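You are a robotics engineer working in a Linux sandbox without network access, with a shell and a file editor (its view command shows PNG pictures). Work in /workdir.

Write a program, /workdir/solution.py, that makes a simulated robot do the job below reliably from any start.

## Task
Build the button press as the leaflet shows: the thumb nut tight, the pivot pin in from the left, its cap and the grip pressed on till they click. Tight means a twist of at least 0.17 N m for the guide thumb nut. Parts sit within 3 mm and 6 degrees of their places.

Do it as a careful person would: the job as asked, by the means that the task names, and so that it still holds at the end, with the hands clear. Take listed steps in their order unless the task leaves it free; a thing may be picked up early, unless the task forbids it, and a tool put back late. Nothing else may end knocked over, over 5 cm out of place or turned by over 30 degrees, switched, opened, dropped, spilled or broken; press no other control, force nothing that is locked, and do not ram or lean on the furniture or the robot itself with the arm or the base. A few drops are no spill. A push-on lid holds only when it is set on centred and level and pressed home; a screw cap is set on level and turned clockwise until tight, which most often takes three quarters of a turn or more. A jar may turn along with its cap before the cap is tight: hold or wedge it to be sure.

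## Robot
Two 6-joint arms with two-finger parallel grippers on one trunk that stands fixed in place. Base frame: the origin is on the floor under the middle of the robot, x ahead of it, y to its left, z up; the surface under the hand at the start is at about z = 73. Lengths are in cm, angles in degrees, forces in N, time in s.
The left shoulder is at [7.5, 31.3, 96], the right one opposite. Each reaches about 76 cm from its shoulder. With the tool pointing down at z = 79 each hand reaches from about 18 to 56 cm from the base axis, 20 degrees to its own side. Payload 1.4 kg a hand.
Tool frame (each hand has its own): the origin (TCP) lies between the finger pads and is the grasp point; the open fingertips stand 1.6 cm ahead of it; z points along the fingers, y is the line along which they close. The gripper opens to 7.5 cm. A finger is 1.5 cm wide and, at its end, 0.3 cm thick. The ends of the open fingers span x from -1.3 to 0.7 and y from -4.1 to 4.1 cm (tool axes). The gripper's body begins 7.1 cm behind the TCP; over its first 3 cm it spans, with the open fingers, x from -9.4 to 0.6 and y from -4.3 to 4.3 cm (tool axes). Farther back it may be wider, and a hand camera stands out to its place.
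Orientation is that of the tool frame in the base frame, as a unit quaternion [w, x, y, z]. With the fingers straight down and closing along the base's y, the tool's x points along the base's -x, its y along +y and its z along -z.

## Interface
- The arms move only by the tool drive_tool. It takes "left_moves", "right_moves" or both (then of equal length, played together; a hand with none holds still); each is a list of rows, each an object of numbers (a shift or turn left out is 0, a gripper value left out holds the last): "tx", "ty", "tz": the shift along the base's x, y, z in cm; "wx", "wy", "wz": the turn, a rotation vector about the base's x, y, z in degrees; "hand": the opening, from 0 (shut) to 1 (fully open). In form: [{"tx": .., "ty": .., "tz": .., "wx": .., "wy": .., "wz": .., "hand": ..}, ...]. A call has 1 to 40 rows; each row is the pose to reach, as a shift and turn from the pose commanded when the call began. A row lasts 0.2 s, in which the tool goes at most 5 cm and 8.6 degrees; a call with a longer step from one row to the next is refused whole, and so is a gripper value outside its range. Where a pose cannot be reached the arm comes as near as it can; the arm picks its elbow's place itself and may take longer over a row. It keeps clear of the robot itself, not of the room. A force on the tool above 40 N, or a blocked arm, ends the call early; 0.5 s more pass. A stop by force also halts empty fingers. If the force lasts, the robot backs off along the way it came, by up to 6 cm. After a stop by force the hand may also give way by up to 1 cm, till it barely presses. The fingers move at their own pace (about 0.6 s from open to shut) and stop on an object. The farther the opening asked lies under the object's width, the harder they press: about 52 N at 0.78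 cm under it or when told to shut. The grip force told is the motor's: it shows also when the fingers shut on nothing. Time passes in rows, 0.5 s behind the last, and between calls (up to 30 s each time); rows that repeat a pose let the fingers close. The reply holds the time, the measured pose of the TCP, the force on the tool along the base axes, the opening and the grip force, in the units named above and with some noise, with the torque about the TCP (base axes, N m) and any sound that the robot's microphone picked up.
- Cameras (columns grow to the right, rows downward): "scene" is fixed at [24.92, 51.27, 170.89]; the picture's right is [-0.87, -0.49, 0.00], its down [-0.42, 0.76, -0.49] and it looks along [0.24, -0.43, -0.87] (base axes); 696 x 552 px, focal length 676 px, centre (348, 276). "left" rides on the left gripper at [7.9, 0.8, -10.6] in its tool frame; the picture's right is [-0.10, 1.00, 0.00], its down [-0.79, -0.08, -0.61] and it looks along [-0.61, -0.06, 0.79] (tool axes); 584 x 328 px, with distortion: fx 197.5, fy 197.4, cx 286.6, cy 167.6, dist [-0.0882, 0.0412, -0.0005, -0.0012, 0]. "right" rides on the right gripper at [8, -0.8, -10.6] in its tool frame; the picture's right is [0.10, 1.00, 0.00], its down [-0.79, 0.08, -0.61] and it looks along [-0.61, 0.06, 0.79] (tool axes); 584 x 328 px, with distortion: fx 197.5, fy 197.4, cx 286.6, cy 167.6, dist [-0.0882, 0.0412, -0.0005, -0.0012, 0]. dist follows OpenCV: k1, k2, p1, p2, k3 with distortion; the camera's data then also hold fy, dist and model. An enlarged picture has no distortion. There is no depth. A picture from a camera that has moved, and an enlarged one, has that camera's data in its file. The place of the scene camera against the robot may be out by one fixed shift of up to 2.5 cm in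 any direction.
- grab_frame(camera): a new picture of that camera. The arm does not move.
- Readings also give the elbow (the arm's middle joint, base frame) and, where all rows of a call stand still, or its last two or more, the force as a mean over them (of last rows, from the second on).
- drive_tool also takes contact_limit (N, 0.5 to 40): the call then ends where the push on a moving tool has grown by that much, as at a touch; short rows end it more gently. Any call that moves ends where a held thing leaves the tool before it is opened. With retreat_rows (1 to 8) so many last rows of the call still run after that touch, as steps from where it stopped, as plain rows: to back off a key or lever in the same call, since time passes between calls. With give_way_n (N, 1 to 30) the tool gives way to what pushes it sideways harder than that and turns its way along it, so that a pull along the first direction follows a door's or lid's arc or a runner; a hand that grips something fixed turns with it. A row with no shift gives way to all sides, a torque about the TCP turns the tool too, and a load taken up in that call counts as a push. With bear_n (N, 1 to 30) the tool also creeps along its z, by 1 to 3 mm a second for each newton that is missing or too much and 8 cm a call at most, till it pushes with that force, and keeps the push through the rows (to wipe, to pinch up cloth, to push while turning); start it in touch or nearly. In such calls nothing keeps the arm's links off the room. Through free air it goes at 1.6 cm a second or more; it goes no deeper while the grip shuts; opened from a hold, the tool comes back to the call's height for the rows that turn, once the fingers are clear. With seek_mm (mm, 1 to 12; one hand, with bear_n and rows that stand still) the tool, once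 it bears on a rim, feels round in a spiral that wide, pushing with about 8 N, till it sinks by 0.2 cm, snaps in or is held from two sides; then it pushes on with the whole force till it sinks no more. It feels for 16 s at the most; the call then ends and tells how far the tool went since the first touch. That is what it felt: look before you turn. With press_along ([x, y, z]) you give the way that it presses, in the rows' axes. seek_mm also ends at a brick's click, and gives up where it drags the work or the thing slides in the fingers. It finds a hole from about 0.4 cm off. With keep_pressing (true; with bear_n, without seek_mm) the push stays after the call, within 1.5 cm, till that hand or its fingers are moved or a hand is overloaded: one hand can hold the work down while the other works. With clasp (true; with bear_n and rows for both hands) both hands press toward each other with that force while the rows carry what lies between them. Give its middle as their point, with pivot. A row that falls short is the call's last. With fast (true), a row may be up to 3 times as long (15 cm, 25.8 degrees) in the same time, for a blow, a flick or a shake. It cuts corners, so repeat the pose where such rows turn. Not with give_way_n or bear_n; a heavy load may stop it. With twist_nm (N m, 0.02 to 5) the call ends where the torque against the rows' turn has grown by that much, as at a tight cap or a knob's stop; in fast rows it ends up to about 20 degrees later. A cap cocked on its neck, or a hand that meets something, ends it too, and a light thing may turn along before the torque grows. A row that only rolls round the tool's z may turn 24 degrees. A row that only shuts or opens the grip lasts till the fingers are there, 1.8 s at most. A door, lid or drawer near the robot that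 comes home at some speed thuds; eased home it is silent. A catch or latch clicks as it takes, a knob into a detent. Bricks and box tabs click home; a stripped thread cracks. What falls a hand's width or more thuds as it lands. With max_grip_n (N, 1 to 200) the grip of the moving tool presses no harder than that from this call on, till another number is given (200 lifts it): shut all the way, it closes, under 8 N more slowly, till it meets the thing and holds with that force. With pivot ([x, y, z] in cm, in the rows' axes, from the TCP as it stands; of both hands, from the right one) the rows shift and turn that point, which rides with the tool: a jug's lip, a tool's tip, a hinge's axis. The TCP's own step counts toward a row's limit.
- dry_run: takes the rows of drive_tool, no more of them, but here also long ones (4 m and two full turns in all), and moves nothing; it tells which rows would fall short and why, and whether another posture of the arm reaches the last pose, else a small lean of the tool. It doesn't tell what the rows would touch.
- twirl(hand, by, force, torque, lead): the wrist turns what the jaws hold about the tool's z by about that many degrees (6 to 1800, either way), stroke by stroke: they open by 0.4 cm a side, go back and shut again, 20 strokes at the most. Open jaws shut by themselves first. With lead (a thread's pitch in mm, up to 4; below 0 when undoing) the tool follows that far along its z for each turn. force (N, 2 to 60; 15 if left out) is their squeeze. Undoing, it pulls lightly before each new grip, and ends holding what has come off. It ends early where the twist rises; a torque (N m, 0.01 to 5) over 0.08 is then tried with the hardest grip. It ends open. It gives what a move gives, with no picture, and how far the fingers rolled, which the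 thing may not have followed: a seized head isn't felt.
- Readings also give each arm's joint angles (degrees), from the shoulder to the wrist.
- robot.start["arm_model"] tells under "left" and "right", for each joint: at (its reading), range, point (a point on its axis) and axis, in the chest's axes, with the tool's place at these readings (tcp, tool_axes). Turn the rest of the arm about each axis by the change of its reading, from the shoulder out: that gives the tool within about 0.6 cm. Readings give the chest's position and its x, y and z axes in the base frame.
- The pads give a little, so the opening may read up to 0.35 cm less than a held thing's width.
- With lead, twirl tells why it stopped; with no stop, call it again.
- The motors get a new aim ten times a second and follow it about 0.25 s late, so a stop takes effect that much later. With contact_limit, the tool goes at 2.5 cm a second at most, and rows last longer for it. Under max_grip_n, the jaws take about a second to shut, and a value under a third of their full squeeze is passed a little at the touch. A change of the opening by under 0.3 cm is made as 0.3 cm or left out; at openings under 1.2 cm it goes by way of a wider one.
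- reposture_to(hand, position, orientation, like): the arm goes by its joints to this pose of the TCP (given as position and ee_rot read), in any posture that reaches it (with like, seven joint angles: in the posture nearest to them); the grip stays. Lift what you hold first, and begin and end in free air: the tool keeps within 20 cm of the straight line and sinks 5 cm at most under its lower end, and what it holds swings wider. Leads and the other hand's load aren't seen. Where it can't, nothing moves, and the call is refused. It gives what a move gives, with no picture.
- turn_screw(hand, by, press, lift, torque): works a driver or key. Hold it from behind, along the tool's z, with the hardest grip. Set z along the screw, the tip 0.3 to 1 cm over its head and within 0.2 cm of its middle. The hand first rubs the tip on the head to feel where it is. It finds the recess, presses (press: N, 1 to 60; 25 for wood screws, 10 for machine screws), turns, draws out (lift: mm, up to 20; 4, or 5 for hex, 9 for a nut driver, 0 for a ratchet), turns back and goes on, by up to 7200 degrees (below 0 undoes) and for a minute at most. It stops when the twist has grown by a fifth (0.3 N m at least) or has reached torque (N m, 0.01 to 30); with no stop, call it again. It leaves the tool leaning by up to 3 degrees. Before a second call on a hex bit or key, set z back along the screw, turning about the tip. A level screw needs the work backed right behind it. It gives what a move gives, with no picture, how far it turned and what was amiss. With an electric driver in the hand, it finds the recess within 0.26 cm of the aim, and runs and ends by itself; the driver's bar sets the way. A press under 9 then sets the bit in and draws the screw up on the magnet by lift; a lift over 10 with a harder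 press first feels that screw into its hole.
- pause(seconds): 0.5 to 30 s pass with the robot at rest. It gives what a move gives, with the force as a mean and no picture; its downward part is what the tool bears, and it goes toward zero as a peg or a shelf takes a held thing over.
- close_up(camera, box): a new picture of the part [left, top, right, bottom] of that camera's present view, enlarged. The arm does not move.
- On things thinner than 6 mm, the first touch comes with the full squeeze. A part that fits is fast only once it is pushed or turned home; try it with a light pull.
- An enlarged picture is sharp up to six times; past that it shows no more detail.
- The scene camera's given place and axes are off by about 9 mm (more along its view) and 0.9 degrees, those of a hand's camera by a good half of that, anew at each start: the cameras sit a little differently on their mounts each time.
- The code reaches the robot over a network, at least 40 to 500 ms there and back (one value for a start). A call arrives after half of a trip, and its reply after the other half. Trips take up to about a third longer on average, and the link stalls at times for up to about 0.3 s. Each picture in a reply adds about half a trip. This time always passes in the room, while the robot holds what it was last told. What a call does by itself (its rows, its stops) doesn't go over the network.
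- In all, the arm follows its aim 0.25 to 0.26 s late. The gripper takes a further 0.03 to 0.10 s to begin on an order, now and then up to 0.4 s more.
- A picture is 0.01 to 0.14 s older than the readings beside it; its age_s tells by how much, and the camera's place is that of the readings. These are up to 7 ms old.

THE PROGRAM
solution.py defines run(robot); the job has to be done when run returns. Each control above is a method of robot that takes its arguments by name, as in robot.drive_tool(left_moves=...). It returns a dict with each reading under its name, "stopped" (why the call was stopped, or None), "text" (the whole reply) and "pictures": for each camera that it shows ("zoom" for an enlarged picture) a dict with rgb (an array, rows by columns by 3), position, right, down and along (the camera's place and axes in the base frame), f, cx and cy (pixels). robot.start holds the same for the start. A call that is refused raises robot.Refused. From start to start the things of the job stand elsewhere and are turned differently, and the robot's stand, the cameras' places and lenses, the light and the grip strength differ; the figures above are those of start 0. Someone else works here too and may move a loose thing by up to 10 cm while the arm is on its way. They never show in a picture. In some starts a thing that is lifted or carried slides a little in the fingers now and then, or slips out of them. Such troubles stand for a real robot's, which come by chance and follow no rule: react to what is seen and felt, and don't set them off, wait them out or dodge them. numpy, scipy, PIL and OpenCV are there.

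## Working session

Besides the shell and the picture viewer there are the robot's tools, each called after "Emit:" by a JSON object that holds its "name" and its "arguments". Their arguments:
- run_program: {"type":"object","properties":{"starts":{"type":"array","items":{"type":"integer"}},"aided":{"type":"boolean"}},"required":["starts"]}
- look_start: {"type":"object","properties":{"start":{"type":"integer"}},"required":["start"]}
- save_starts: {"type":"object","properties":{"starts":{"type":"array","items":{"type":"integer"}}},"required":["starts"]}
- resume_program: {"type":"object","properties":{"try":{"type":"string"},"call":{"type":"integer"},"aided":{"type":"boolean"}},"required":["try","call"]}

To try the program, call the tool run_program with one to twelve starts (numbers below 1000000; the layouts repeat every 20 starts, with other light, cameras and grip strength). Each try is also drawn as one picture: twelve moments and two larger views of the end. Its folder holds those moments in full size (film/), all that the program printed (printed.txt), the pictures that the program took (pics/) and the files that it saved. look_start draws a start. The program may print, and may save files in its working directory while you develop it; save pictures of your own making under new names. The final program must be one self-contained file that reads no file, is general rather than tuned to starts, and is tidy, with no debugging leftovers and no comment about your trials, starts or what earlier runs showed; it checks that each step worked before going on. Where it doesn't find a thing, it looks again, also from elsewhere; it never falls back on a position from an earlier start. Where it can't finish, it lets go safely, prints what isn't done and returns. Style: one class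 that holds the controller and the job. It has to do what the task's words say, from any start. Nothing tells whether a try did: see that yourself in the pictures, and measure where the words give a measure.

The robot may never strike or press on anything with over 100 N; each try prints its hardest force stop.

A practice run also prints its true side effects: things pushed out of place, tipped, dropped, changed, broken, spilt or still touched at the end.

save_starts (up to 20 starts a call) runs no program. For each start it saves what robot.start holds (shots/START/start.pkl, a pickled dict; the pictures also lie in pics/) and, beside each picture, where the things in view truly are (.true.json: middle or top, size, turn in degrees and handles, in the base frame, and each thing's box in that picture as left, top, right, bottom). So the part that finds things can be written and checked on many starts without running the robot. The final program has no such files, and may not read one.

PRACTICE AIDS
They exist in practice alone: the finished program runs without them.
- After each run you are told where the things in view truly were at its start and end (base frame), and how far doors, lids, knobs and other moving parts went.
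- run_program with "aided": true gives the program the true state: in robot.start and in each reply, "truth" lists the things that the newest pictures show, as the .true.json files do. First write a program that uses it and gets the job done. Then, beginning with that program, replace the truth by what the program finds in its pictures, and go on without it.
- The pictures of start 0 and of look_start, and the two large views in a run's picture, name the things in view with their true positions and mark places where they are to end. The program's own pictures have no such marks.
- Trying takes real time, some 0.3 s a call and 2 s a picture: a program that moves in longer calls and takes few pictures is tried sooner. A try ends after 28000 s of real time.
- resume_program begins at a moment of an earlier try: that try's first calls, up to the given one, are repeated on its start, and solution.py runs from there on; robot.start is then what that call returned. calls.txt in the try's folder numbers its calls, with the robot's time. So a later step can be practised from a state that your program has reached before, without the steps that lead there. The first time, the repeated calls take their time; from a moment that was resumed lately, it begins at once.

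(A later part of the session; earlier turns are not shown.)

```bash
cd /workdir; cat src/d_core.py | tail -n +331
```

```text
        return np.minimum(np.minimum(q - LOWEST, HIGHEST - q).min(-1), (q[..., 2] - ELBOW_BEND - 18) / 2)

    def reach(self, hand, T):
        """Joint angles for true tool poses, and the degrees that are spare."""
        q, spare = joints_for(hand, T)
        return q, np.where(spare < -10, spare, self.spare_angle(hand, q))

    def way_out(self, hand, q, gap, boxes):
        """A short straight way from close work to free air."""
        T = forward(hand, q)
        share, cm = self.room(hand, q, gap, boxes, True)
        if cm > 2:
            return q[None]
        back = -T[:3, 2]
        flat = unit(back * [1, 1, 0])
        ways = unit([back, Z, back + Z, flat + .3 * Z, flat, back + .6 * T[:3, 0], back - .6 * T[:3, 0], -X + .3 * Z, -X + Z])
        qs, spare = self.reach(hand, shift(ways[:, None] * np.arange(15)[:, None]) @ T)
        shares, cms = self.room(hand, qs, gap, boxes, True)
        good = np.minimum.accumulate(np.minimum(spare - min(1, spare[0, 0]), shares - min(.1, share - .2)), 1) >= 0
        worth = np.where(good, np.minimum(cms, 2.2) + np.minimum.accumulate(np.minimum(shares, 1), 1) - .03 * np.arange(15), -99)
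        way, steps = np.unravel_index(worth.argmax(), worth.shape)
        return qs[way, :steps + 1]

    def route(self, hand, start, goal, gap, boxes):
        """Corners of a way through free air between two postures, found by trees that grow from both ends."""
        ends = np.array([start, goal])
        worlds = [(world, self.room(hand, ends, gap, world, True)[1]) for world in (boxes, self.unknown()) if world]
        margin = 3.

        def inland(qs):
            """How far a load is from where it could fall off the table."""
            x, y = forward(hand, qs)[:, :2, 3].T
            return np.minimum(x - TABLE_FRONT - 3, 50 - np.abs(y)) * (hand in self.held)

        def advance(a, b):
            """The farthest posture on the straight way from a to b up to which there is room."""
            qs = np.linspace(a, b, 3 + int(np.abs((b - a) * SWEEP).sum() / 3.5))
            for first in range(1, len(qs), 12):
                part = qs[first:first + 12]
                gain = margin ** 2 / 120 * np.abs(part[:, None] - ends).max(2) - .25
                free = np.all([self.room(hand, part, gap, world, True)[1] > np.minimum(margin, (at_ends + gain).min(1))
                               for world, at_ends in worlds], 0) & (inland(part) > min(0, inland(ends).min()) - 1)
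                if not free.all():
                    return qs[max(first + free.argmin() - 2, 0)]
            return b

        def straightened(way):
            for last in range(len(way) - 1, 0, -1):
                if last == 1 or advance(way[0], way[last]) is way[last]:
                    return way[:1] + straightened(way[last:])
            return way

        if advance(start, goal) is goal:
            return [start, goal]
        trees = [[start]], [[goal]]
        for attempt in range(700):
            margin, width = max(3 - attempt / 200, 1.2), min(12 + attempt / 4, 45)
            via = start + self.random.random() * (goal - start) + width * (self.random.normal(size=6) - [0, .5, 0, 0, 0, 0])
            via, ways = np.clip(via, np.maximum(LOWEST + 5, [-100, -90, 36, -90, -90, -120]), np.minimum(HIGHEST - 5, [100] + [180] * 5)), []
            for tree in trees[::(-1) ** attempt]:
                way = min(tree, key=lambda way: np.sum(((way[-1] - via) * SWEEP) ** 2))
                reached = advance(way[-1], via)
                if reached is not via and np.abs(reached - way[-1]).max() < 2:
                    break
                tree.append(way + [reached])
                ways.append(tree[-1])
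                via = reached
            if len(ways) == 2 and ways[0][-1] is ways[1][-1]:
                out, back = ways[::(-1) ** attempt]
                way = straightened(out + back[-2::-1])
                way = [q for a, b in zip(way, way[1:]) for q in np.linspace(a, b, 4)[:3]] + [goal]
                return straightened(straightened(way[::-1])[::-1])
        raise Trouble(f'no free way for the {hand} hand')

    # ------------------------------------------------------------ motion

    def drive(self, aims, gaps=None, **options):
        """Plays aims (for each hand, poses as the motors read them) and gaps as rows; tells whether all were played."""
        count = len(next(iter(aims.values())))
        paths, sources = {hand: [] for hand in aims}, []
        for i in range(count):
            steps = {hand: (paths[hand][-1] if i else self.aim[hand], aims[hand][i]) for hand in aims}
            sizes = np.array([np.linalg.norm(between(*step).reshape(2, 3), axis=1) for step in steps.values()])
            sources += [i] * (1 + int((sizes / [4.8, 8.3]).max()))
            for hand, step in steps.items():
                paths[hand] += list(blend(*step, sources.count(i)))
        for first in range(0, len(sources), 40):
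            moves, chunk = {}, slice(first, first + 40)
            for hand, path in paths.items():
                rows, origin = np.array(path[chunk]), self.aim[hand]
                values = np.c_[rows[:, :3, 3] - origin[:3, 3], rotvec(rows[:, :3, :3] @ origin[:3, :3].T)]
                if gaps and hand in gaps:
                    values = np.c_[values, np.clip(np.broadcast_to(gaps[hand], count)[sources[chunk]] / FULL_GAP, 0, 1)]
                moves[hand + '_moves'] = [dict(zip(('tx', 'ty', 'tz', 'wx', 'wy', 'wz', 'hand'), row)) for row in values.tolist()]
            try:
                reply = self.note(self.robot.drive_tool(**moves, **options))
            except self.robot.Refused as refusal:
                raise Trouble(f'a move was refused: {refusal}') from refusal
            short = 'out of reach' in reply['text']
            for hand, path in paths.items():
                self.aim[hand] = forward(hand, self.read[hand]) if reply['stopped'] or short else path[chunk][-1]
                if short:
                    self.aim_here(hand, reply)
                self.note_flanks(hand)
            if reply['stopped'] or short:
                return False
        return True

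    def aim_here(self, hand, reply):
        """Makes the pose that a reply tells of the commanded one."""
        try:
            self.note(self.robot.reposture_to(hand=hand, position=reply[hand + '_position'], orientation=reply[hand + '_ee_rot'],
                                              like=reply[hand + '_joint angles']))
        except self.robot.Refused:
            self.aim[hand] = forward(hand, self.read[hand] + self.lag[hand].mean(0))

    def aims_for(self, hand, qs):
        """Joint aims that lead the joints through qs by as much as their friction holds them back."""
        at = self.joints(hand) - self.offsets(hand)
        aim = at + self.lag[hand].mean(0)
        aims, ways = [], np.zeros(6)
        for q in qs - self.offsets(hand):
            going = np.abs(q - at) > .06
            ways = np.where(going, np.sign(q - at), ways)
            at = np.where(going, q, at)
            aim = np.where(going, at + np.where(ways > 0, self.lag[hand][1], self.lag[hand][0]), aim)
            aims.append(np.clip(aim, LOWEST, HIGHEST))
        return np.array(aims), ways

    def follow(self, hand, qs, gap=None, free=True, **options):
        """Goes through joint angles, a row each; in free air it learns how far the joints lag."""
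        before = self.joints(hand)
        aims, ways = self.aims_for(hand, qs)
        done = self.drive({hand: forward(hand, aims)}, None if gap is None else {hand: gap}, **options)
        if done and free:
            lag, lead = self.lag[hand], self.lead(hand)
            for j in np.flatnonzero(ways):
                edge = int(ways[j] > 0)
                stuck = abs(self.joints(hand)[j] - before[j]) < .12 and len(qs) < 3
                change = np.clip(lead[j] - lag[edge, j], -.6, .6)
                lag[:, j] += change * np.where(np.arange(2) == edge, .5, 0 if stuck else .2)
                lag[1 - edge, j] = lag[edge, j] - ways[j] * np.clip(lag[1, j] - lag[0, j], .3, 3)
            np.clip(lag, -2.5, 2.5, lag)
        return done

    def paced(self, hand, corners, speed, boxes=()):
        """Rows along a way through joint angles, starting and ending gently, and slower near the boxes."""
        dense = np.vstack([np.linspace(a, b, 30) for a, b in zip(corners, corners[1:])])
        T = forward(hand, dense)
        steps = between(T[:-1], T[1:]).reshape(-1, 2, 3)
        speed = speed * np.clip(self.room(hand, dense[1:], self.gap[hand], boxes, True)[1] / 5, .45, 1)
        length = np.r_[0, np.cumsum((np.linalg.norm(steps, axis=2) / [4.4, 7.6]).max(1) / speed + 1e-9)]
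        count = int(np.ceil(length[-1] + 1.2))
        pace = np.minimum(np.minimum(np.arange(count) + 1, count - np.arange(count)) * .4, 1)
        marks = np.cumsum(pace) / pace.sum() * length[-1]
        return np.array([np.interp(marks, length, column) for column in dense.T]).T

    def travel(self, hand, goal, gap=None, without=()):
        """Goes to a posture around all obstacles, and sets the fingers' gap on the way."""
        boxes = self.obstacles(hand, without)
        for _ in range(3):
            out = self.way_out(hand, self.joints(hand), self.gap[hand], boxes)
            into = self.way_out(hand, goal, self.gap[hand] if gap is None else gap, boxes)[::-1]
            corners = self.route(hand, out[-1], into[0], max(self.gap[hand], gap or 0), boxes)
            first = self.paced(hand, out, .4) if len(out) > 1 else out[:0]
            rest = np.vstack([self.paced(hand, corners, 1., boxes)] + ([self.paced(hand, into, .3)] if len(into) > 1 else []))
            if gap is None or not len(first):
                done = self.follow(hand, np.r_[first, rest], gap)
            else:
                done = self.follow(hand, first) and self.follow(hand, rest, gap)
            if done:
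                return
            self.check_load(hand)
        raise Trouble(f'the {hand} hand was stopped on its way')

    def check_load(self, hand):
        if hand in self.held and self.gap[hand] < PARTS[self.held[hand][0]].width - .7:
            name = self.held[hand][0]
            self.forget(name)
            raise Lost(f'the {name} slipped out of the {hand} hand')

    def slide(self, hand, T, step=.8, gap=None, free=True, **options):
        """Moves the tool straight to a pose."""
        here = self.tool(hand)
        size = np.linalg.norm(between(here, T).reshape(2, 3), axis=1) / [step, 4 * step]
        return self.follow(hand, joints_for(hand, blend(here, T, 1 + int(size.max())))[0], gap, free, **options)

    def correct(self, hand, T, point, axis=None, within=.06, force=None):
        """One small step that takes a point of the tool to where the pose T has it; False if it is there already.

        Joints stick below a fifth of a degree, so only those with more to do are moved."""
        weight = np.diag([1 / within] * 3 + [1 / .9] * 3)
        if axis is not None:
            weight[:3, :3] -= .6 * np.outer(axis, axis) / within
        q, here = self.joints(hand), self.tool(hand)
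        error = weight @ np.r_[apply(T, point) - apply(here, point), rotvec(T[:3, :3] @ here[:3, :3].T)]
        J, choices = weight @ jacobian(hand, q, point), []
        for pattern in range(1, 64):
            used = (pattern >> np.arange(6)) & 1 > 0
            step = np.zeros(6)
            step[used] = np.linalg.lstsq(J[:, used], error, rcond=1e-3)[0]
            if np.abs(step[used]).min() > .17:
                choices.append((np.sum((error - J @ step) ** 2) + .13 ** 2 * np.sum(J[:, used] ** 2), step))
        if not choices or np.linalg.norm(error.reshape(2, 3), axis=1).max() < 1:
            return False
        q = q + min(choices, key=lambda choice: choice[0])[1]
        if force is None:
            self.follow(hand, q[None])
        else:
            self.push(hand, forward(hand, q), point, [force])
        return True

    def settle(self, hand, T, point=(0, 0, 0), axis=None, within=.06, tries=4):
        """Corrects the tool till a point of it is where the pose T has it; along axis it may be further off."""
        for _ in range(tries):
            if not self.correct(hand, T, point, axis, within):
                break

    def push(self, hand, T, point, forces, torque=(0, 0, 0), **options):
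        """Aims at the tool poses T while a point of the tool pushes with the forces, a row each."""
        return self.drive({hand: self.pushing(hand, T, point, forces, torque)}, **options)

    def pushing(self, hand, T, point, forces, torque=(0, 0, 0)):
        qs = np.broadcast_to(joints_for(hand, T)[0], (len(forces), 6))
        leads = [give(hand, q, point, *load) for q, *load in zip(qs, forces, np.broadcast_to(torque, (len(qs), 3)))]
        return forward(hand, np.clip(self.aims_for(hand, qs)[0] + leads, LOWEST, HIGHEST))

    def trace(self, hand, T, P, keys):
        """Moves the pose P, which rides with the tool, by keys of: rows, shift and turn from T, and force, in the axes of T."""
        keys = np.array([np.r_[0, between(T, self.tool(hand) @ P), 0, 0, 0], *keys], float)
        marks = np.cumsum(keys[:, 0])
        rows = np.array([np.interp(np.arange(1, marks[-1] + 1), marks, column) for column in keys.T[1:]]).T
        self.push(hand, nudge(T, rows[:, :6]) @ inverse(P), P[:3, 3], rows[:, 6:] @ T[:3, :3].T)

    def set_gap(self, hand, gap, **options):
        self.drive({hand: self.aim[hand][None]}, {hand: gap}, **options)

    def gripping(self, hand):
        return self.gap[hand] > .5 and self.grip[hand] > 5

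    def park(self, hand):
        """Folds an arm away to its side."""
        folded = np.array([75. * SIDE[hand], -53, 133, 20, 0, 0])
        if np.abs(self.joints(hand) - folded).max() > 8:
            self.travel(hand, folded)

    def park_both(self):
        """Folds both arms away, as far as they get."""
        for hand in [*SIDE] * 2:
            with suppress(Trouble):
                self.park(hand)

    # ------------------------------------------------------------ viewpoints

    def viewpoints(self, hand, point, distances, count=400, without=()):
        """Postures in free air from which the hand's camera looks at a point."""
        draw = self.random.uniform
        R = tool_axes(heading(point - arm_base(hand)) + draw(-70, 70, count), draw(-5, 75, count), draw(-90, 90, count))
        eye = (pose(R) @ self.mount(hand))[:, :3]
        sight = unit(eye[..., 2] - .25 * eye[..., 1])
        q, spare = self.reach(hand, pose(R, point - sight * draw(*distances, (count, 1)) - eye[..., 3]))
        q = q[spare > 5]
        return q[self.room(hand, q, self.gap[hand], self.obstacles(hand, without) + self.unknown(), True)[1] > 3]

    def calibrate(self, hand, count=5):
        """Learns an arm's errors from views of its fingers and of the frame."""
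        centre = apply(self.frame(), (0, 4, 13))
        choices = self.viewpoints(hand, centre, (23, 32), 900)
        choices = choices[forward(hand, choices)[:, 2, 3] > TABLE + 19]
        taken, good, mounted = [], 0, False
        while good < count:
            if len(taken) > 2 * count or not len(choices):
                raise Trouble(f'the {hand} camera does not see the frame')
            near = np.abs(choices - self.joints(hand)).max(1)
            novel = np.min([np.linalg.norm((choices - q) * [2, 1, 1, 1, 1.3, .8], axis=1) for q in taken], 0) if taken else 0
            taken.append(choices[np.argmax(novel - .5 * near)])
            self.travel(hand, taken[-1], 5.)
            mounted = mounted or self.see_fingers(hand)
            good += self.see_frame(self.look(hand, centre, 13), 4. if good < 2 else 0.)

    def watch(self, hand, point, marks, anew):
        """Puts the free hand where its camera sees a point and some marks near it across this hand's line of sight."""
        helper = OTHER[hand]
        solids, line = self.cover(helper, [self.held[hand][0], self.focus])['solids'], point - self.camera(hand)[:3, 3]
        last = point - self.camera(helper)[:3, 3]

        def worth(q):
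            eye = (forward(helper, q) @ self.mount(helper))[:3, 3]
            seen = 1 - hidden(marks, eye, solids).mean() - .5 * (anew and angle(point - eye, last) < 25)
            return 3 * seen + np.sin(np.radians(angle(point - eye, line))) - np.linalg.norm(point - eye) / 30

        here = apply(inverse(self.camera(helper)), point)
        if np.abs(here[:2] / here[2] + [0, .3]).max() < .4 and here[2] > 0 and worth(self.joints(helper)) > 2.9:
            return
        choices = self.viewpoints(helper, point, (16, 27), 700)
        choices = choices[self.room(helper, choices, self.gap[helper], self.arm_boxes(hand), True)[1] > 4][:60]
        for q in sorted(choices, key=lambda q: np.abs(q - self.joints(helper)).max() / 300 - worth(q))[:1]:
            self.travel(helper, q, 6.)
```

```bash
cd /workdir; cat src/g_haul.py src/h_job.py
```

```text
    # ------------------------------------------------------------ hauling the frame to where both hands can work on it

    def in_the_way(self, frames, name):
        """How near a loose part comes to the base of the frame at each of its poses."""
        corners = corners_of(boxes_at(self.loose[name], PARTS[name].boxes))
        corners[:, 2] = self.level() + 2
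        return distance(apply(inverse(frames), np.unique(corners.round(1), axis=0)), [box_of(*WOOD[:2], (-9, 20))]).min(-1)

    def haul_way(self):
        """Stances on the frame's way home: clear of what must stay, and past as few loose parts as may be."""
        start = stance_of(self.frame())
        staying = [*self.fixtures, *boxes_at(self.loose['block'], PARTS['block'].boxes), box_of((0, TABLE_FRONT), (-99, 99), (0, 99))]
        parts = [name for name in self.loose if name != 'block']

        def costs(ways):
            stances = np.concatenate([np.linspace(ways[:, i], ways[:, i + 1], 8, axis=1) for i in range(3)], 1)
            frames = frame_at(stances, self.level())
            tight = np.maximum(3 - distance(apply(frames, BASE_RIM), staying, 3.).min(-1), 0)
            swept = sum(np.clip(4 - self.in_the_way(frames, name).min(1), 0, 1.5) for name in parts)
            far = np.maximum(np.hypot(stances[..., 0] - 6, 30 - np.abs(stances[..., 1])) - 52, 0).mean(1)
            off = np.c_[ways[:, -1, :2] - HOME[:2], wrap(ways[:, -1, 2] - HOME[2])] / HOME_SPREAD
            length = np.linalg.norm(np.diff(ways, axis=1) * STANCE_CM, axis=2).sum(1)
            return (tight ** 3).mean(1) * 3 + tight.max(1) + swept + far / 3 + 2 * (off ** 4).sum(1) + (off ** 2).sum(1) + length / 8

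        swing, found = wrap(HOME[2] - start[2]), []
        for degrees in [swing, swing, swing - 360 * np.sign(swing) * (abs(swing) > 140)]:
            way = np.linspace(start, [*HOME[:2], start[2] + degrees], 4)
            for width in (8, 6, 5, 4, 3, 2, 2, 1, 1):
                ways = way + self.random.normal(size=(150, 4, 3)) * width / STANCE_CM * [[0], [1], [1], [.4]] * self.random.random((150, 4, 1))
                ways[0] = way
                cost = costs(ways)
                way = ways[cost.argmin()]
            found.append((cost.min(), way))
        way = min(found, key=lambda entry: entry[0])[1]
        marks = np.r_[0, np.cumsum(np.linalg.norm(np.diff(way, axis=0) * STANCE_CM, axis=1) + 1e-9)]
        return np.array([np.interp(np.linspace(0, marks[-1], 2 + int(marks[-1])), marks, column) for column in way.T]).T

    def haul_loads(self, hand, frames, grasp):
        """For each step from one pose of the frame to the next: the easiest wrench on it, and its share of what the hand bears."""
        feet = apply(frames, FEET)
        wrenches, efforts = [], []
        for before, T, at, to in zip(frames, frames @ grasp, feet, feet[1:]):
            q = joints_for(hand, T)[0]
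            forces = np.r_[[-Z], Z - FRICTION * unit(to - at)]
            arms = np.r_[[apply(before, FRAME_MIDDLE + .8 * Y)], at] - T[:3, 3]
            choices = -FOOT_LOADS @ np.c_[forces, np.cross(arms, forces) / 100]
            J = jacobian(hand, q, (0, 0, 0))
            leads = np.degrees(choices @ np.r_[np.degrees(J[:3]) / 100, J[3:]] / STIFFNESS)
            shares = np.c_[leads / MOST_LEAD, choices[:, 3:] @ T[:3, :3] / GRASP_BEARS]
            effort = (shares ** 6).sum(1) ** (1 / 6) + (self.spare_angle(hand, q + leads) < 0)
            wrenches.append(choices[effort.argmin()])
            efforts.append(effort.min())
        return np.array(wrenches), np.array(efforts)

    def haul_grasp(self, way):
        """The hand and the grasp on the frame that take it farthest along a way with ease, and how many stances that is."""
        frames, plans = frame_at(way[:41], self.level()), []
        for hand in SIDE:
            q, spare = self.reach(hand, frames[:, None] @ HAUL_GRASPS)
            q_back, spare_back = self.reach(hand, frames[0] @ HAUL_GRASPS @ shift(0, 0, -4))
            able = np.logical_and.accumulate((spare > 3) & (np.abs(q[..., 4]) < 65) & (spare_back > 2))
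            others = self.obstacles(hand, ['arm', 'frame'])
            for i in np.flatnonzero(able[1]):
                if self.room(hand, np.array([q[0, i], q_back[i]]), 7., boxes_at(frames[0], FRAME_BOXES))[0].min() > .3:
                    count = np.logical_and.accumulate(able[:, i] & (self.room(hand, q[:, i], 7., others)[1] > 1)).sum()
                    if count > 1:
                        efforts = np.repeat(self.haul_loads(hand, frames[:count:2] if count > 2 else frames[:2], HAUL_GRASPS[i])[1], 2)
                        steps = np.arange(1, count)
                        worst = np.maximum.accumulate(np.resize(np.r_[efforts, efforts[-1]], count - 1))
                        cost = worst + 1.5 * np.maximum(worst - .85, 0) + 2.5 * (1 / steps - 1 / len(way)) + self.random.random() / 20
                        plans.append((cost.min(), hand, HAUL_GRASPS[i], steps[cost.argmin()] + 1))
        if not plans:
            raise Trouble('no hand reaches the frame')
        return min(plans, key=lambda plan: plan[0])[1:]

    def haul(self, way):
        """Takes the frame by its top, bears part of its weight and slides it some way."""
        hand, grasp, count = self.haul_grasp(way)
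        before = self.frame()
        q = self.reach(hand, before @ grasp @ shift(0, 0, -4))[0]
        self.clear_of(hand, q)
        self.travel(hand, q, 7.)
        if not self.look_at_frame(hand, apply(before, (0, 3, 17)), 11, 1.) or np.abs(between(before, self.frame())).max() > 2.5:
            return
        self.slide(hand, self.frame() @ grasp, 1.)
        self.settle(hand, self.frame() @ grasp, within=.2)
        self.set_gap(hand, 0, max_grip_n=200)
        if abs(self.gap[hand] - 3.75) < .5:
            self.drag(hand, way[:count] + np.outer(.7 ** np.arange(count), stance_gap(way[0], stance_of(self.frame()))))
        self.follow(hand, self.joints(hand)[None], free=False)
        self.set_gap(hand, FULL_GAP)
        self.slide(hand, self.tool(hand) @ shift(0, 0, -3), 1., free=False)

    def drag(self, hand, way):
        """Slides the held frame through stances, aiming farther ahead where it lags."""
        grasp, level = inverse(self.frame()) @ self.tool(hand), self.level()
        wrenches = self.haul_loads(hand, frame_at(way, level), grasp)[0]
        rows = [(0, wrenches[0] * share) for share in (.3, .6, .85)] + list(enumerate(wrenches, 1))
        rows += rows[-1:] * 5
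        ahead, here = np.zeros(3), way[0]
        for first in range(0, len(rows), 7):
            steps, loads = map(np.array, zip(*rows[first:first + 7]))
            done = self.push(hand, frame_at(way[steps] + ahead, level) @ grasp, (0, 0, 0), loads[:, :3], loads[:, 3:])
            T = self.tool(hand)
            R = turn(2, heading(T[:3, 1]) - heading(grasp[:3, 1]))
            here = stance_of(pose(R, T[:3, 3] - R @ grasp[:3, 3]))
            behind = stance_gap(here, way[steps[-1]])
            if not done or np.linalg.norm(behind * STANCE_CM) > 4.5 or self.gap[hand] < 3:
                break
            ahead += .6 * behind
        if done:
            self.push(hand, self.tool(hand), (0, 0, 0), np.outer([.6, .3, 0], loads[-1, :3]), np.outer([.6, .3, 0], loads[-1, 3:]))
        self.unsettle_frame(1.5, 5, frame_at(here, level))

    def clear_away(self, name, keep_off=()):
        """Sets a loose part down at a free place where it is easy to take."""
        hand, grasp, place = self.plan(name, SIDE, 0, keep_off)
        if self.take(hand, name, grasp):
            self.set_down(hand, place, keep_off)

    def bring_home(self):
        """Brings the frame to where both hands can work on it, and first clears its way."""
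        way = None
        for _ in range(25):
            here = stance_of(self.frame())
            if (np.abs(stance_gap(here, HOME)) < .8 * HOME_SPREAD).all():
                return
            if way is None or np.linalg.norm(stance_gap(here, way) * STANCE_CM, axis=1).min() > 3.5:
                way = self.haul_way()
            way = way[np.linalg.norm(stance_gap(here, way) * STANCE_CM, axis=1).argmin():]
            if len(way) < 3:
                return
            frames = frame_at(way, self.level())
            hindering = [name for name in self.loose if name != 'block' and self.hinders(frames, name)]
            try:
                if hindering:
                    self.clear_away(hindering[0], [box for T in frames[::-2] for box in boxes_at(T, FRAME_BOXES[:1])])
                else:
                    self.haul(way)
            except Trouble as trouble:
                self.recover(trouble)
            self.survey()
        raise Trouble('the frame could not be brought within reach')

    def hinders(self, frames, name):
        near = self.in_the_way(frames, name)
        return near.min() < min(2.5, near[0] - .3) or near[-1] < 2.5

    # ------------------------------------------------------------ the steps of the leaflet

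    def leave(self, hand, seat):
        """Makes sure that the held part is at its seat, leaves it there and draws the hand back."""
        name = self.held[hand][0]
        self.sight(hand, seat, self.off_seat(hand, seat)[2])
        if np.hypot(*self.off_seat(hand, seat)[:2]) > .5:
            raise Trouble(f'the {name} is beside its place')
        self.let_go(hand)
        self.seated[name] = inverse(self.frame()) @ self.work() @ PARTS[name].seat
        self.slide(hand, self.tool(hand) @ shift(0, 0, -2.5), .6)

    def insert(self, name):
        """Puts a part into its hole or over its stud."""
        hand, seat = self.fetch(name, ['left'] if name == 'pin' else SIDE)
        self.approach(hand, seat, PARTS[name].depth)
        self.enter(hand, seat, PARTS[name].depth)
        if not self.lower(hand, seat, RELEASE.get(name, 0.), 4, twist=4 * (name == 'guide')):
            raise Trouble(f'the {name} sticks')
        self.leave(hand, seat)

    def put_spring(self, name):
        hand, seat = self.fetch(name)
        self.approach(hand, seat, 0)
        for _ in range(4):
            self.align(hand, seat, .35, .07)
            self.stroke(hand, seat, [(rows, 0, 0, -.1, 0, 0, 0, 0, 0, -.7) for rows in (3, 2)])
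            if np.hypot(*self.off_seat(hand, seat)[:2]) < .2:
                break
            self.slide(hand, self.over_seat(hand, seat, .5), .4, free=False)
        self.lower(hand, seat, 0, 1, 1.5)
        self.leave(hand, seat)

    def put_ram(self, name):
        """The ram passes through the spring, wherever that stands, and takes it along to the bush's bore."""
        hand, seat = self.fetch(name)
        self.focus_on('spring')
        self.approach(hand, seat, PARTS[name].depth)
        self.align(hand, seat, 9.5, .07)
        self.stroke(hand, seat, [(4, 0, 0, 7.8, 0, 0, 0, 0, 0, 0)])
        if not self.sight(hand, seat, 7.8) or np.hypot(*self.off_seat(hand, seat)[:2]) > .45:
            raise Trouble('the ram is not in the spring')
        self.focus_on(None)
        self.align(hand, seat, 7.2, .07)
        self.stroke(hand, seat, [(5, 0, 0, 5.5, 0, 0, 0, 0, 0, -1.5)])
        if not self.lower(hand, seat, .3, 4, 2):
            raise Trouble('the ram sticks')
        self.seated['spring'] = PARTS['spring'].seat
        self.leave(hand, seat)

    def put_lever(self, name):
        """The lever dips into the fork with one edge first, and is laid down with its hole in line with the fork's."""
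        hand, seat = self.fetch(name)
        self.approach(hand, seat, PARTS[name].depth)

        def dip(side, keys):
            return self.stroke(hand, seat, [(rows, side * x, 0, z, 0, side * lean, 0, side * push, 0, -press)
                                            for rows, x, z, lean, push, press in keys])

        for side in (1, -1) * 3:
            self.align(hand, seat, 2.9, .08)
            level = 2.15 - max(dip(side, [(3, -.25, 2.9, 12, 0, 0), (4, -.25, 2.15, 12, 0, 1), (1, -.25, 2.15, 12, 0, 1)])[2] - 2.25, 0)
            off = dip(side, [(2, -.25, level, 12, 0, 1.5), (4, 0, level - .1, 12, 1.2, 1.5), (5, 0, level - .4, 0, .6, 1), (2, 0, level - .5, 0, 0, 1)])
            if off[2] < 2.1 and abs(off[0]) < .4 and self.lower(hand, seat, .6, 2, 1.):
                self.align(hand, seat, .25, .06)
                self.stroke(hand, seat, [(rows, 0, 0, -.1, 0, 0, 0, 0, 0, 0) for rows in (3, 2)])
                return self.leave(hand, seat)
            self.slide(hand, self.over_seat(hand, seat, 3.2), .4, free=False)
        raise Trouble('the lever does not go into the fork')

    def put_cap(self, name):
        """The left hand backs the pin while the right one puts the cap on its end."""
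        hand, seat = self.fetch(name, ['right'])
        self.approach(hand, seat, PARTS[name].depth)
        self.align(hand, seat, 1.6, .1)
        across = self.frame()[:3, 0]
        self.brace('left', 'pin', across, 32)
        self.enter(hand, seat, PARTS[name].depth)
        self.lower(hand, seat, .1)
        self.press(hand, -across, 'left', across, lambda force: force - 2, (12, 20, 27))
        self.leave(hand, seat)
        self.unhand('left')

    def put_grip(self, name):
        """The rod gives way to the lightest touch, so the grip can't feel its way: it is aimed anew till it slides on."""
        hand, seat = self.fetch(name)
        mouth = PARTS[name].depth
        self.focus_on('lever')
        self.approach(hand, seat, mouth)
        for attempt in range(12):
            self.align(hand, seat, mouth + .35, .05)
            aim = self.random.normal(size=2) * .07 * (attempt > 1)
            height = self.stroke(hand, seat, [(rows, *aim, mouth - 1, 0, 0, 0, 0, 0, 0) for rows in (6, 2)])[2]
            if height < mouth - .45 and self.sight(hand, seat, height) and np.hypot(*self.off_seat(hand, seat)[:2]) < .5:
                self.lower(hand, seat, 0)
                return self.leave(hand, seat)
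            self.slide(hand, shift(self.work()[:3, :3] @ seat[:3, 2] * (mouth + .6 - height)) @ self.tool(hand), .4, free=False)
            if attempt % 3 == 2:
                self.watch_seat(hand, seat, mouth, True)
        raise Trouble('the grip does not go on the rod')

    def unhand(self, hand):
        self.follow(hand, self.joints(hand)[None], free=False)
        self.set_gap(hand, self.gap[hand] + 1.4)
        self.slide(hand, self.tool(hand) @ shift(0, 0, -2.5), .6)

    def snap_cap(self):
        """Squeezes the pin's head and the cap in one hand. They barely fit, so one finger first leans on the head."""
        grasps = pose(tool_axes(*np.meshgrid([90, -90], np.arange(-60, 76, 5.))), PIVOT + .2 * X).reshape(-1, 4, 4) @ shift(-PINCH)
        hand, grasp = self.best_of({hand: self.grasp_worth(hand, grasps, FULL_GAP, ['pin', 'cap', 'arm']) for hand in SIDE}, grasps)
        side = -np.sign(grasp[0, 1])
        finger = shift(0, side * FULL_GAP / 2, FINGERTIP[2])
        start = grasp @ nudge(finger, np.array([0, .3 * side, -2.4, 10 * side, 0, 0])) @ inverse(finger)
        self.go_over(hand, start, FULL_GAP, 1.5)
        self.slide(hand, self.frame() @ start, .5)
        self.see_frame(self.look(hand, apply(self.frame(), PIVOT), 7))
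        self.settle(hand, self.frame() @ start, finger[:3, 3], within=.12)
        keys = [(4, .3, 1, 10, 0, 0), (3, -.2, 1, 10, 3, 0), (2, -.2, 1, 10, 3, 0), (5, -.2, .8, 0, 2.5, 0), (4, -.15, 0, 0, 1, 1.5)]
        self.trace(hand, self.frame() @ grasp @ finger, finger, [(rows, 0, side * out, -back, side * lean, 0, 0, 0, -side * push, ahead)
                                                                 for rows, out, back, lean, push, ahead in keys])
        if between(self.frame() @ grasp, self.tool(hand))[2] > -.8:
            self.follow(hand, self.joints(hand)[None], free=False)
            self.set_gap(hand, 0, max_grip_n=200)
            self.note(self.robot.pause(seconds=.5))
            self.set_gap(hand, FULL_GAP)
        self.slide(hand, self.tool(hand) @ shift(0, 0, -3), .5, free=False)
        return self.snapped()

    def snap_grip(self):
        """One hand pushes the grip along the rod while the other holds the base down, lest the frame tip."""
        back = -self.place_of('grip')[:3, 2]
        knob = self.seated['grip'] @ grasp_table(KNOB).reshape(-1, 4, 4)
        ends = []
        for hand in SIDE:
            pushes = self.grasp_worth(hand, knob, KNOB.width + 1.2, ['grip', 'arm'], back, 48)
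            holds = self.grasp_worth(OTHER[hand], BASE_HOLDS @ shift(0, 0, -.5), 0, ['arm'], -Z, 42)
            for i in np.argsort(-pushes)[:12]:
                boxes = self.arm_boxes(hand, self.reach(hand, self.frame() @ knob[i])[0])
                apart = self.room(OTHER[hand], self.reach(OTHER[hand], self.frame() @ BASE_HOLDS)[0], 0, boxes)[1] > 2.5
                ends.append((pushes[i] + (holds * apart).max(), hand, knob[i], BASE_HOLDS[(holds * apart).argmax()]))
        _, hand, grasp, hold = max(ends, key=lambda end: end[0])
        helper = OTHER[hand]
        self.park(hand)
        self.go_over(helper, hold, 0, 2)
        self.slide(helper, self.frame() @ hold @ shift(0, 0, -.2), .5)
        self.push(helper, self.frame() @ hold, FINGERTIP, np.outer([1, 3, 3], -Z))
        self.go_over(hand, grasp, KNOB.width + 1.4, 2.5, False)
        self.close_on(hand, grasp, KNOB.width)
        self.press(hand, back, helper, -Z, lambda force: 1.3 * force - 7, (22, 27, 31, 35, 39, 43))
        self.unhand(hand)
        self.slide(helper, shift(0, 0, 2.5) @ self.tool(helper), .6)
        return self.snapped()

    def nut_strokes(self):
        """The hand, and its grasps on the nut from the start of a stroke to its end."""
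        T, plans = self.frame() @ PARTS['nut'].seat @ shift(0, 0, .25), []
        for hand in SIDE:
            cost = self.costs(hand, 'nut', T, GRASPS['nut'], True)
            for count in range(4, 12):
                worst = np.max([np.roll(cost, -k, 1) for k in range(count + 1)], 0) + np.abs(TILTS)[:, None] / 90 - count / 6
                tilt, spin = np.unravel_index(worst.argmin(), worst.shape)
                plans.append((worst.min(), hand, TILTS[tilt], spin * 10 - 180 + np.arange(2 * count, -1, -1) * 5.))
        cost, hand, tilt, spins = min(plans, key=lambda plan: plan[0])
        if not np.isfinite(cost):
            raise Trouble('there is no room to turn the nut')
        return hand, inverse(self.frame()) @ T @ grasp_poses(PARTS['nut'], np.full(len(spins), tilt), spins)

    def tighten_nut(self):
        """Turns the nut down stroke by stroke till it twice stands a twist well over the one asked for."""
        hand, grasps = self.nut_strokes()
        wide = PARTS['nut'].width + .8
        self.go_over(hand, grasps[-1], wide + .4, 2.5)
        self.slide(hand, self.frame() @ grasps[-1], .6)
        stops = 0
        for stroke in range(int(3600 / (5 * len(grasps)))):
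            qs = self.reach(hand, self.frame() @ grasps)[0]
            back = forward(hand, self.aims_for(hand, np.r_[self.joints(hand)[None], qs[::-2], qs[:1]])[0])
            self.drive({hand: back}, {hand: np.r_[[wide] * (len(back) - 1), 0]}, max_grip_n=50 if stops else 25)
            if abs(self.gap[hand] - PARTS['nut'].width) > .45:
                break
            done = self.follow(hand, qs[1:], free=False, twist_nm=FIRM_TWIST if stops else .15)
            early = np.linalg.norm(between(self.frame() @ grasps[-1], self.tool(hand))[3:]) > 2.5 * len(grasps) - 5
            stops = 0 if done else stops + (early or not stops)
            if stops > 2:
                break
            if stroke % 8 == 7:
                self.see_frame(self.look(hand, apply(self.frame(), STUD), 9))
        self.unhand(hand)
        return stops > 2

    def see_seated(self, name):
        """Looks at a part that was left at its seat and tells whether it sits well; one that is gone is forgotten."""
        part, marks = PARTS[name], apply(self.place_of(name), core_of(name))
        point = apply(self.place_of(name), np.array(part.hold) * [0, 0, 1])
        marks = marks[distance(marks, boxes_at(self.frame(), FRAME_BOXES)) > .1]
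        self.focus_on(name)
        sightings = 0
        for _ in range(4):
            hand = self.view_from_near(point, marks, [*self.seated])
            if not self.look_at_frame(hand, point, 15 if name == 'grip' else 9, 1.):
                self.check_frame()
                point = apply(self.place_of(name), np.array(part.hold) * [0, 0, 1])
            elif self.see_focus(hand, point, 3.5 + .2 * size_of(name), 1.2):
                sightings += 1
                off = between(part.seat, self.seated[name])
                well = off[2] < SEATED_BELOW.get(name, .3) and np.hypot(*off[:2]) < SEATED_WITHIN.get(name, .25)
                if well or sightings > 1:
                    break
        self.focus_on(None)
        if not sightings:
            self.forget(name)
            raise Lost(f'the {name} is not at its place')
        return well

    def to_do(self):
        return [name for name in STEPS if name not in self.fast]

    def do_step(self):
        """Puts the next part on, checks it and makes it fast."""
        name = self.to_do()[0]
        passed = dict(ram='spring', pin='lever').get(name)
        if passed and name not in self.seated and name in self.tried and not self.see_seated(passed):
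            self.fast.discard(passed)
            return
        self.tried.add(name)
        if name not in self.seated or not self.see_seated(name):
            self.heard = ''
            dict(spring=self.put_spring, ram=self.put_ram, lever=self.put_lever, cap=self.put_cap,
                 grip=self.put_grip).get(name, self.insert)(name)
            if not self.see_seated(name):
                raise Trouble(f'the {name} does not sit well')
        fasten = dict(nut=self.tighten_nut, cap=self.snap_cap, grip=self.snap_grip).get(name)
        if fasten and not (name != 'nut' and self.snapped()) and not fasten():
            raise Trouble(f'the {name} is not fast')
        self.fast.add(name)
        self.failed = {hand: [] for hand in SIDE}

    def recover(self, trouble):
        print('Trying again, as', trouble)
        for hand in SIDE:
            self.failed[hand].append(self.tool(hand))
        self.free_hands()

    def free_hands(self):
        self.focus_on(None)
        for hand in SIDE:
            if hand in self.held:
                self.withdraw(hand)
                self.set_down(hand)
            elif self.gripping(hand):
                self.unhand(hand)

    def withdraw(self, hand):
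        """Draws the held part out of its seat, if it is in it."""
        part = PARTS[self.held[hand][0]]
        seat = self.frame() @ part.seat
        off = apply(inverse(seat), self.load(hand)[:3, 3])
        if np.hypot(*off[:2]) < 2.8 and -1 < off[2] < part.depth + .7:
            self.slide(hand, shift(seat[:3, 2] * (part.depth + 1 - off[2])) @ self.tool(hand), .4, free=False)
            self.check_load(hand)

    def get_ready(self):
        """Finds the frame and what stands around, learns the arms' errors and finds the parts."""
        self.fixtures = [box_of((TABLE_FRONT, 120), (-40, 25), (TABLE, TABLE + 24))]
        self.park_both()
        self.persist(self.find_frame, remedy=self.park_both)
        self.see_surroundings()
        for hand in SIDE:
            self.persist(self.calibrate, hand, remedy=self.check_frame)
            self.park_both()
        self.see_surroundings()
        self.persist(self.survey)
        self.see_surroundings()

    def persist(self, task, *arguments, remedy=None):
        """Does a task, and after trouble frees the hands, looks around and tries again."""
        trouble = None
        for _ in range(6):
            try:
                if trouble:
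                    self.recover(trouble)
                    (remedy or self.survey)()
                return task(*arguments)
            except Trouble as new:
                trouble = new
        raise trouble

    def build(self):
        try:
            if not self.loose:
                self.get_ready()
            stance = stance_of(self.frame()) + 99 * (not self.seated)
            for _ in range(2 * len(STEPS)):
                if not self.to_do():
                    break
                self.persist(self.survey)
                if np.linalg.norm(stance_gap(stance, stance_of(self.frame())) * STANCE_CM) > 5 and 'lever' not in self.seated:
                    with suppress(Trouble):
                        self.bring_home()
                    stance = stance_of(self.frame())
                self.persist(self.do_step)
        except Trouble as trouble:
            print('Stopped, as', trouble)
            with suppress(Trouble):
                self.free_hands()
        print('Not done: ' + ', '.join(self.to_do()) if self.to_do() else 'The press is built.')
        self.park_both()


def run(robot):
    PressBuilder(robot).build()
```

```bash
cd /workdir; cat src/a_space.py
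```

```text
"""Builds the button press of the leaflet with two arms. Lengths in cm, angles in degrees, forces in N."""
from collections import namedtuple
from contextlib import suppress
from itertools import product

import cv2
import numpy as np
from scipy.ndimage import grey_opening, minimum_filter1d
from scipy.spatial import ConvexHull
from scipy.spatial.transform import Rotation

# ---------------------------------------------------------------- poses

X, Y, Z = np.eye(3)


def unit(v):
    v = np.asarray(v, float)
    return v / np.maximum(np.linalg.norm(v, axis=-1, keepdims=True), 1e-12)


def turn(axis, degrees):
    """Rotation matrices about the axis of that number."""
    a = np.radians(np.asarray(degrees, float))
    i, j = (axis + 1) % 3, (axis + 2) % 3
    R = np.zeros(a.shape + (3, 3))
    R[..., axis, axis] = 1
    R[..., i, i] = R[..., j, j] = np.cos(a)
    R[..., j, i] = np.sin(a)
    R[..., i, j] = -np.sin(a)
    return R


def pose(R=np.eye(3), p=(0, 0, 0)):
    R, p = np.asarray(R, float), np.asarray(p, float)
    T = np.zeros(np.broadcast_shapes(R.shape[:-2], p.shape[:-1]) + (4, 4))
    T[..., :3, :3], T[..., :3, 3], T[..., 3, 3] = R, p, 1
    return T


def shift(*p):
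    return pose(p=p[0] if len(p) == 1 else p)


def inverse(T):
    R = np.swapaxes(T[..., :3, :3], -1, -2)
    return pose(R, -(R @ T[..., :3, 3:])[..., 0])


def apply(T, points):
    """Points carried by a pose; many poses give one set of points each."""
    points = np.asarray(points, float)
    return points @ np.swapaxes(T[..., :3, :3], -1, -2) + (T[..., :3, 3] if points.ndim == 1 else T[..., None, :3, 3])


def rotvec(R):
    return Rotation.from_matrix(R).as_rotvec(degrees=True)


def rotation(v):
    return Rotation.from_rotvec(v, degrees=True).as_matrix()


def nudge(T, d):
    """The pose moved by a shift and a turn in its own axes."""
    return T @ pose(rotation(d[..., 3:]), d[..., :3])


def between(A, B):
    """The nudge that takes A to B."""
    D = inverse(A) @ B
    return np.concatenate([D[..., :3, 3], rotvec(D[..., :3, :3])], -1)


def blend(A, B, count):
    """Poses on the straight way from A to B, without A."""
    return nudge(A, np.arange(1, count + 1)[:, None] / count * between(A, B))


def along(z, at=(0, 0, 0)):
    """A pose whose z axis is the given one."""
    z = unit(z)
    x = unit(np.cross(Y if abs(z[1]) < .9 else -Z, z))
    return pose(np.array([x, np.cross(z, x), z]).T, at)


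def heading(v):
    return np.degrees(np.arctan2(v[..., 1], v[..., 0]))


def angle(a, b):
    return np.degrees(np.arccos(np.clip((unit(a) * unit(b)).sum(-1), -1, 1)))


def nearest(points, others):
    """Each point's distance to the nearest of the others."""
    return np.linalg.norm(points[:, None] - np.array(others), axis=2).min(1)


def wrap(degrees):
    return (degrees + 180) % 360 - 180


# ---------------------------------------------------------------- the arms

SIDE = {'left': 1, 'right': -1}
OTHER = {'left': 'right', 'right': 'left'}
LOWEST = np.array([-147., -87, 3, -87, -87, -117])
HIGHEST = np.array([147., 117, 174, 87, 87, 117])
STIFFNESS = np.array([80., 80, 80, 10, 10, 10])
UPPER_ARM, FOREARM, FOREARM_OFFSET, ELBOW_BEND, WRIST_LINK = 26.4, 25.224, 6., 13.761, 7.4
WRIST_TO_TOOL = np.array([4.4, 0, 16.63])
FINGERS_DOWN = np.diag([-1., 1, -1])
FULL_GAP = 7.5
SWEEP = np.array([1, 1, 1, .6, .5, .3])  # how far each joint swings the hand


def arm_base(hand):
    return np.array([6, 30 * SIDE[hand], 96.])


def chain(hand, q):
    """Tool pose, shoulder, elbow, end of the forearm and wrist for joint angles."""
    a = np.radians(q)
    out = np.stack([np.cos(a[..., 0]), np.sin(a[..., 0]), 0 * a[..., 0]], -1)

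    def link(pitch):
        return np.sin(pitch)[..., None] * out + np.cos(pitch)[..., None] * Z

    pitch = a[..., 1:4].sum(-1)
    shoulder = arm_base(hand) + 2 * out
    elbow = shoulder + UPPER_ARM * link(a[..., 1])
    cuff = elbow + FOREARM * link(a[..., 1] + a[..., 2] - np.radians(ELBOW_BEND))
    wrist = cuff + WRIST_LINK * link(pitch)
    R = turn(2, q[..., 0]) @ turn(1, np.degrees(pitch) - 180) @ turn(0, q[..., 4]) @ turn(2, q[..., 5]) @ FINGERS_DOWN
    return pose(R, wrist + R @ WRIST_TO_TOOL), shoulder, elbow, cuff, wrist


def forward(hand, q):
    return chain(hand, np.asarray(q, float))[0]


def joints_for(hand, T):
    """Joint angles for tool poses, and the degrees left to the nearest limit (below 0: out of reach)."""
    R = T[..., :3, :3]
    wrist = T[..., :3, 3] - R @ WRIST_TO_TOOL - arm_base(hand)
    swing = heading(wrist)
    M = turn(2, -swing) @ R @ FINGERS_DOWN
    pitch = np.arctan2(M[..., 0, 2], M[..., 2, 2])
    out = np.hypot(wrist[..., 0], wrist[..., 1]) - 2 + WRIST_LINK * np.sin(pitch)
    up = wrist[..., 2] + WRIST_LINK * np.cos(pitch)
    cos = (out ** 2 + up ** 2 - UPPER_ARM ** 2 - FOREARM ** 2) / (2 * UPPER_ARM * FOREARM)
    bend = np.arccos(np.clip(cos, -1, 1))
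    lift = np.degrees(np.arctan2(out, up) - np.arctan2(FOREARM * np.sin(bend), UPPER_ARM + FOREARM * np.cos(bend)))
    elbow = np.degrees(bend) + ELBOW_BEND
    q = np.stack([swing, lift, elbow, np.degrees(pitch) + 180 - lift - elbow,
                  -np.degrees(np.arcsin(np.clip(M[..., 1, 2], -1, 1))),
                  np.degrees(np.arctan2(M[..., 1, 0], M[..., 1, 1]))], -1)
    spare = np.minimum(q - LOWEST, HIGHEST - q).min(-1)
    return q, np.minimum(spare, np.where(cos > 1, -10 - 100 * (cos - 1), (np.degrees(bend) - 18) / 2))


def jacobian(hand, q, point):
    """Motion of a point of the tool (cm, then degrees) for one degree of each joint."""
    T, shoulder, elbow, cuff, wrist = chain(hand, q)
    R = turn(2, q[0])
    axes = np.array([Z, R[:, 1], R[:, 1], R[:, 1], R @ turn(1, q[1:4].sum() - 180)[:, 0], -T[:3, 2]])
    arms = apply(T, point) - np.array([arm_base(hand), shoulder, elbow, cuff, wrist, wrist])
    return np.r_[np.radians(np.cross(axes, arms)).T, axes.T]


def give(hand, q, point, force, torque=(0, 0, 0)):
    """Degrees by which the joints' aims must lead so that a point of the tool pushes with that force."""
    J = jacobian(hand, q, point)
    return np.degrees((np.degrees(J[:3]).T @ force / 100 + J[3:].T @ torque) / STIFFNESS)


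def tool_axes(yaw, tilt, roll=0):
    """Fingers down, tilted forward toward the heading yaw, and rolled about themselves."""
    return turn(2, yaw) @ turn(1, -np.asarray(tilt, float)) @ turn(2, roll) @ FINGERS_DOWN


FINGER = np.array([  # z, lowest x, thickness
    (1.6, -.6, .35), (1.1, -1.05, .42), (.5, -1.6, .52), (-.4, -2.45, .68), (-1.4, -3.4, .85),
    (-2.6, -4.65, 1.45), (-3.9, -6, 2.1), (-5.2, -7.35, 2.7), (-6.5, -8.7, 3.3)])
FINGER_EDGE = .65


def hand_balls(hand, gap):
    """Balls that cover a hand: middle in tool axes, radius, and the spare room that counts as ample."""
    rows = [(x, side * (gap / 2 + y), z, .05 + .06 * (1.6 - z), .1 + .15 * (1.6 - z))
            for z, low, thick in FINGER for x in np.linspace(low, FINGER_EDGE, 2 + int(-low / 1.6))
            for y in (0, thick) for side in (-1, 1)]
    rows += [(x, y, z, .5, 1.2) for x in np.linspace(-9.4, .6, 5) for y in np.linspace(-4.3, 4.3, 5) for z in (-7.1, -10.1)]
    rows += [(-4.4, 0, z, 4, 1.5) for z in (-12, -15, -18)]
    rows += [(x, .09 * x * SIDE[hand], -12.4, 1, 1) for x in np.linspace(0, 7, 6)]
    return np.array(rows + [(8.7, .8 * SIDE[hand], -11.7, 2.1, 1)])


def arm_balls(hand, q):
    """Middles of the balls that cover the arm's links, from the shoulder out; each has the radius LINK_RADIUS."""
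    _, shoulder, elbow, cuff, wrist = chain(hand, q)
    crook = elbow - FOREARM_OFFSET * (turn(2, q[..., 0]) @ turn(1, q[..., 1:3].sum(-1)))[..., 0]
    outward = (turn(2, q[..., 0]) @ turn(1, q[..., 1:4].sum(-1) - 180))[..., 0]
    return np.stack([shoulder + (elbow - shoulder) * f for f in np.linspace(0, 1, 6)]
                    + [crook + (cuff - crook) * f for f in np.linspace(0, 1, 6)] + [wrist, wrist + 4.5 * outward], -2)


LINK_RADIUS = 4.8

# ---------------------------------------------------------------- obstacles

Box = namedtuple('Box', 'pose half round')


def box_of(x, y, z, rounding=0.):
    low, high = np.array([x, y, z], float).T
    return Box(shift((low + high) / 2), (high - low) / 2, rounding)


def post(radius, z, x=0., y=0.):
    return box_of((x - radius, x + radius), (y - radius, y + radius), z, radius)


def bar(a, b, radius):
    return Box(along(b - a, (a + b) / 2), np.array([radius, radius, np.linalg.norm(b - a) / 2 + radius]), radius)


TRUNK = [box_of((-30, 16), (-44, 44), (50, 90.5)), post(3.5, (90, 170), -5), box_of((-18, 10), (-12, 12), (137, 170))]


def boxes_at(T, boxes):
    return [b._replace(pose=T @ b.pose) for b in boxes]


def distance(points, boxes, far=9.):
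    """Signed distance of points to the nearest box, up to far."""
    flat = points.reshape(-1, 3).astype(np.float32)
    best = np.full(len(flat), far, np.float32)
    columns = np.ascontiguousarray(flat.T)
    for b in boxes:
        middle, reach = b.pose[:3, 3], np.abs(b.pose[:3, :3]) @ b.half + far
        near = np.flatnonzero((np.abs(columns - np.float32(middle)[:, None]) < reach[:, None]).all(0))
        if len(near):
            local = np.float32(b.pose[:3, :3].T) @ (columns[:, near] - np.float32(middle)[:, None])
            x, y, z = np.abs(local) - np.float32(b.half - [b.round, b.round, 0])[:, None]
            side = np.hypot(np.maximum(x, 0), np.maximum(y, 0)) + np.minimum(np.maximum(x, y), 0) - np.float32(b.round)
            d = np.hypot(np.maximum(side, 0), np.maximum(z, 0)) + np.minimum(np.maximum(side, z), 0)
            best[near] = np.minimum(best[near], d)
    return best.reshape(points.shape[:-1])
```

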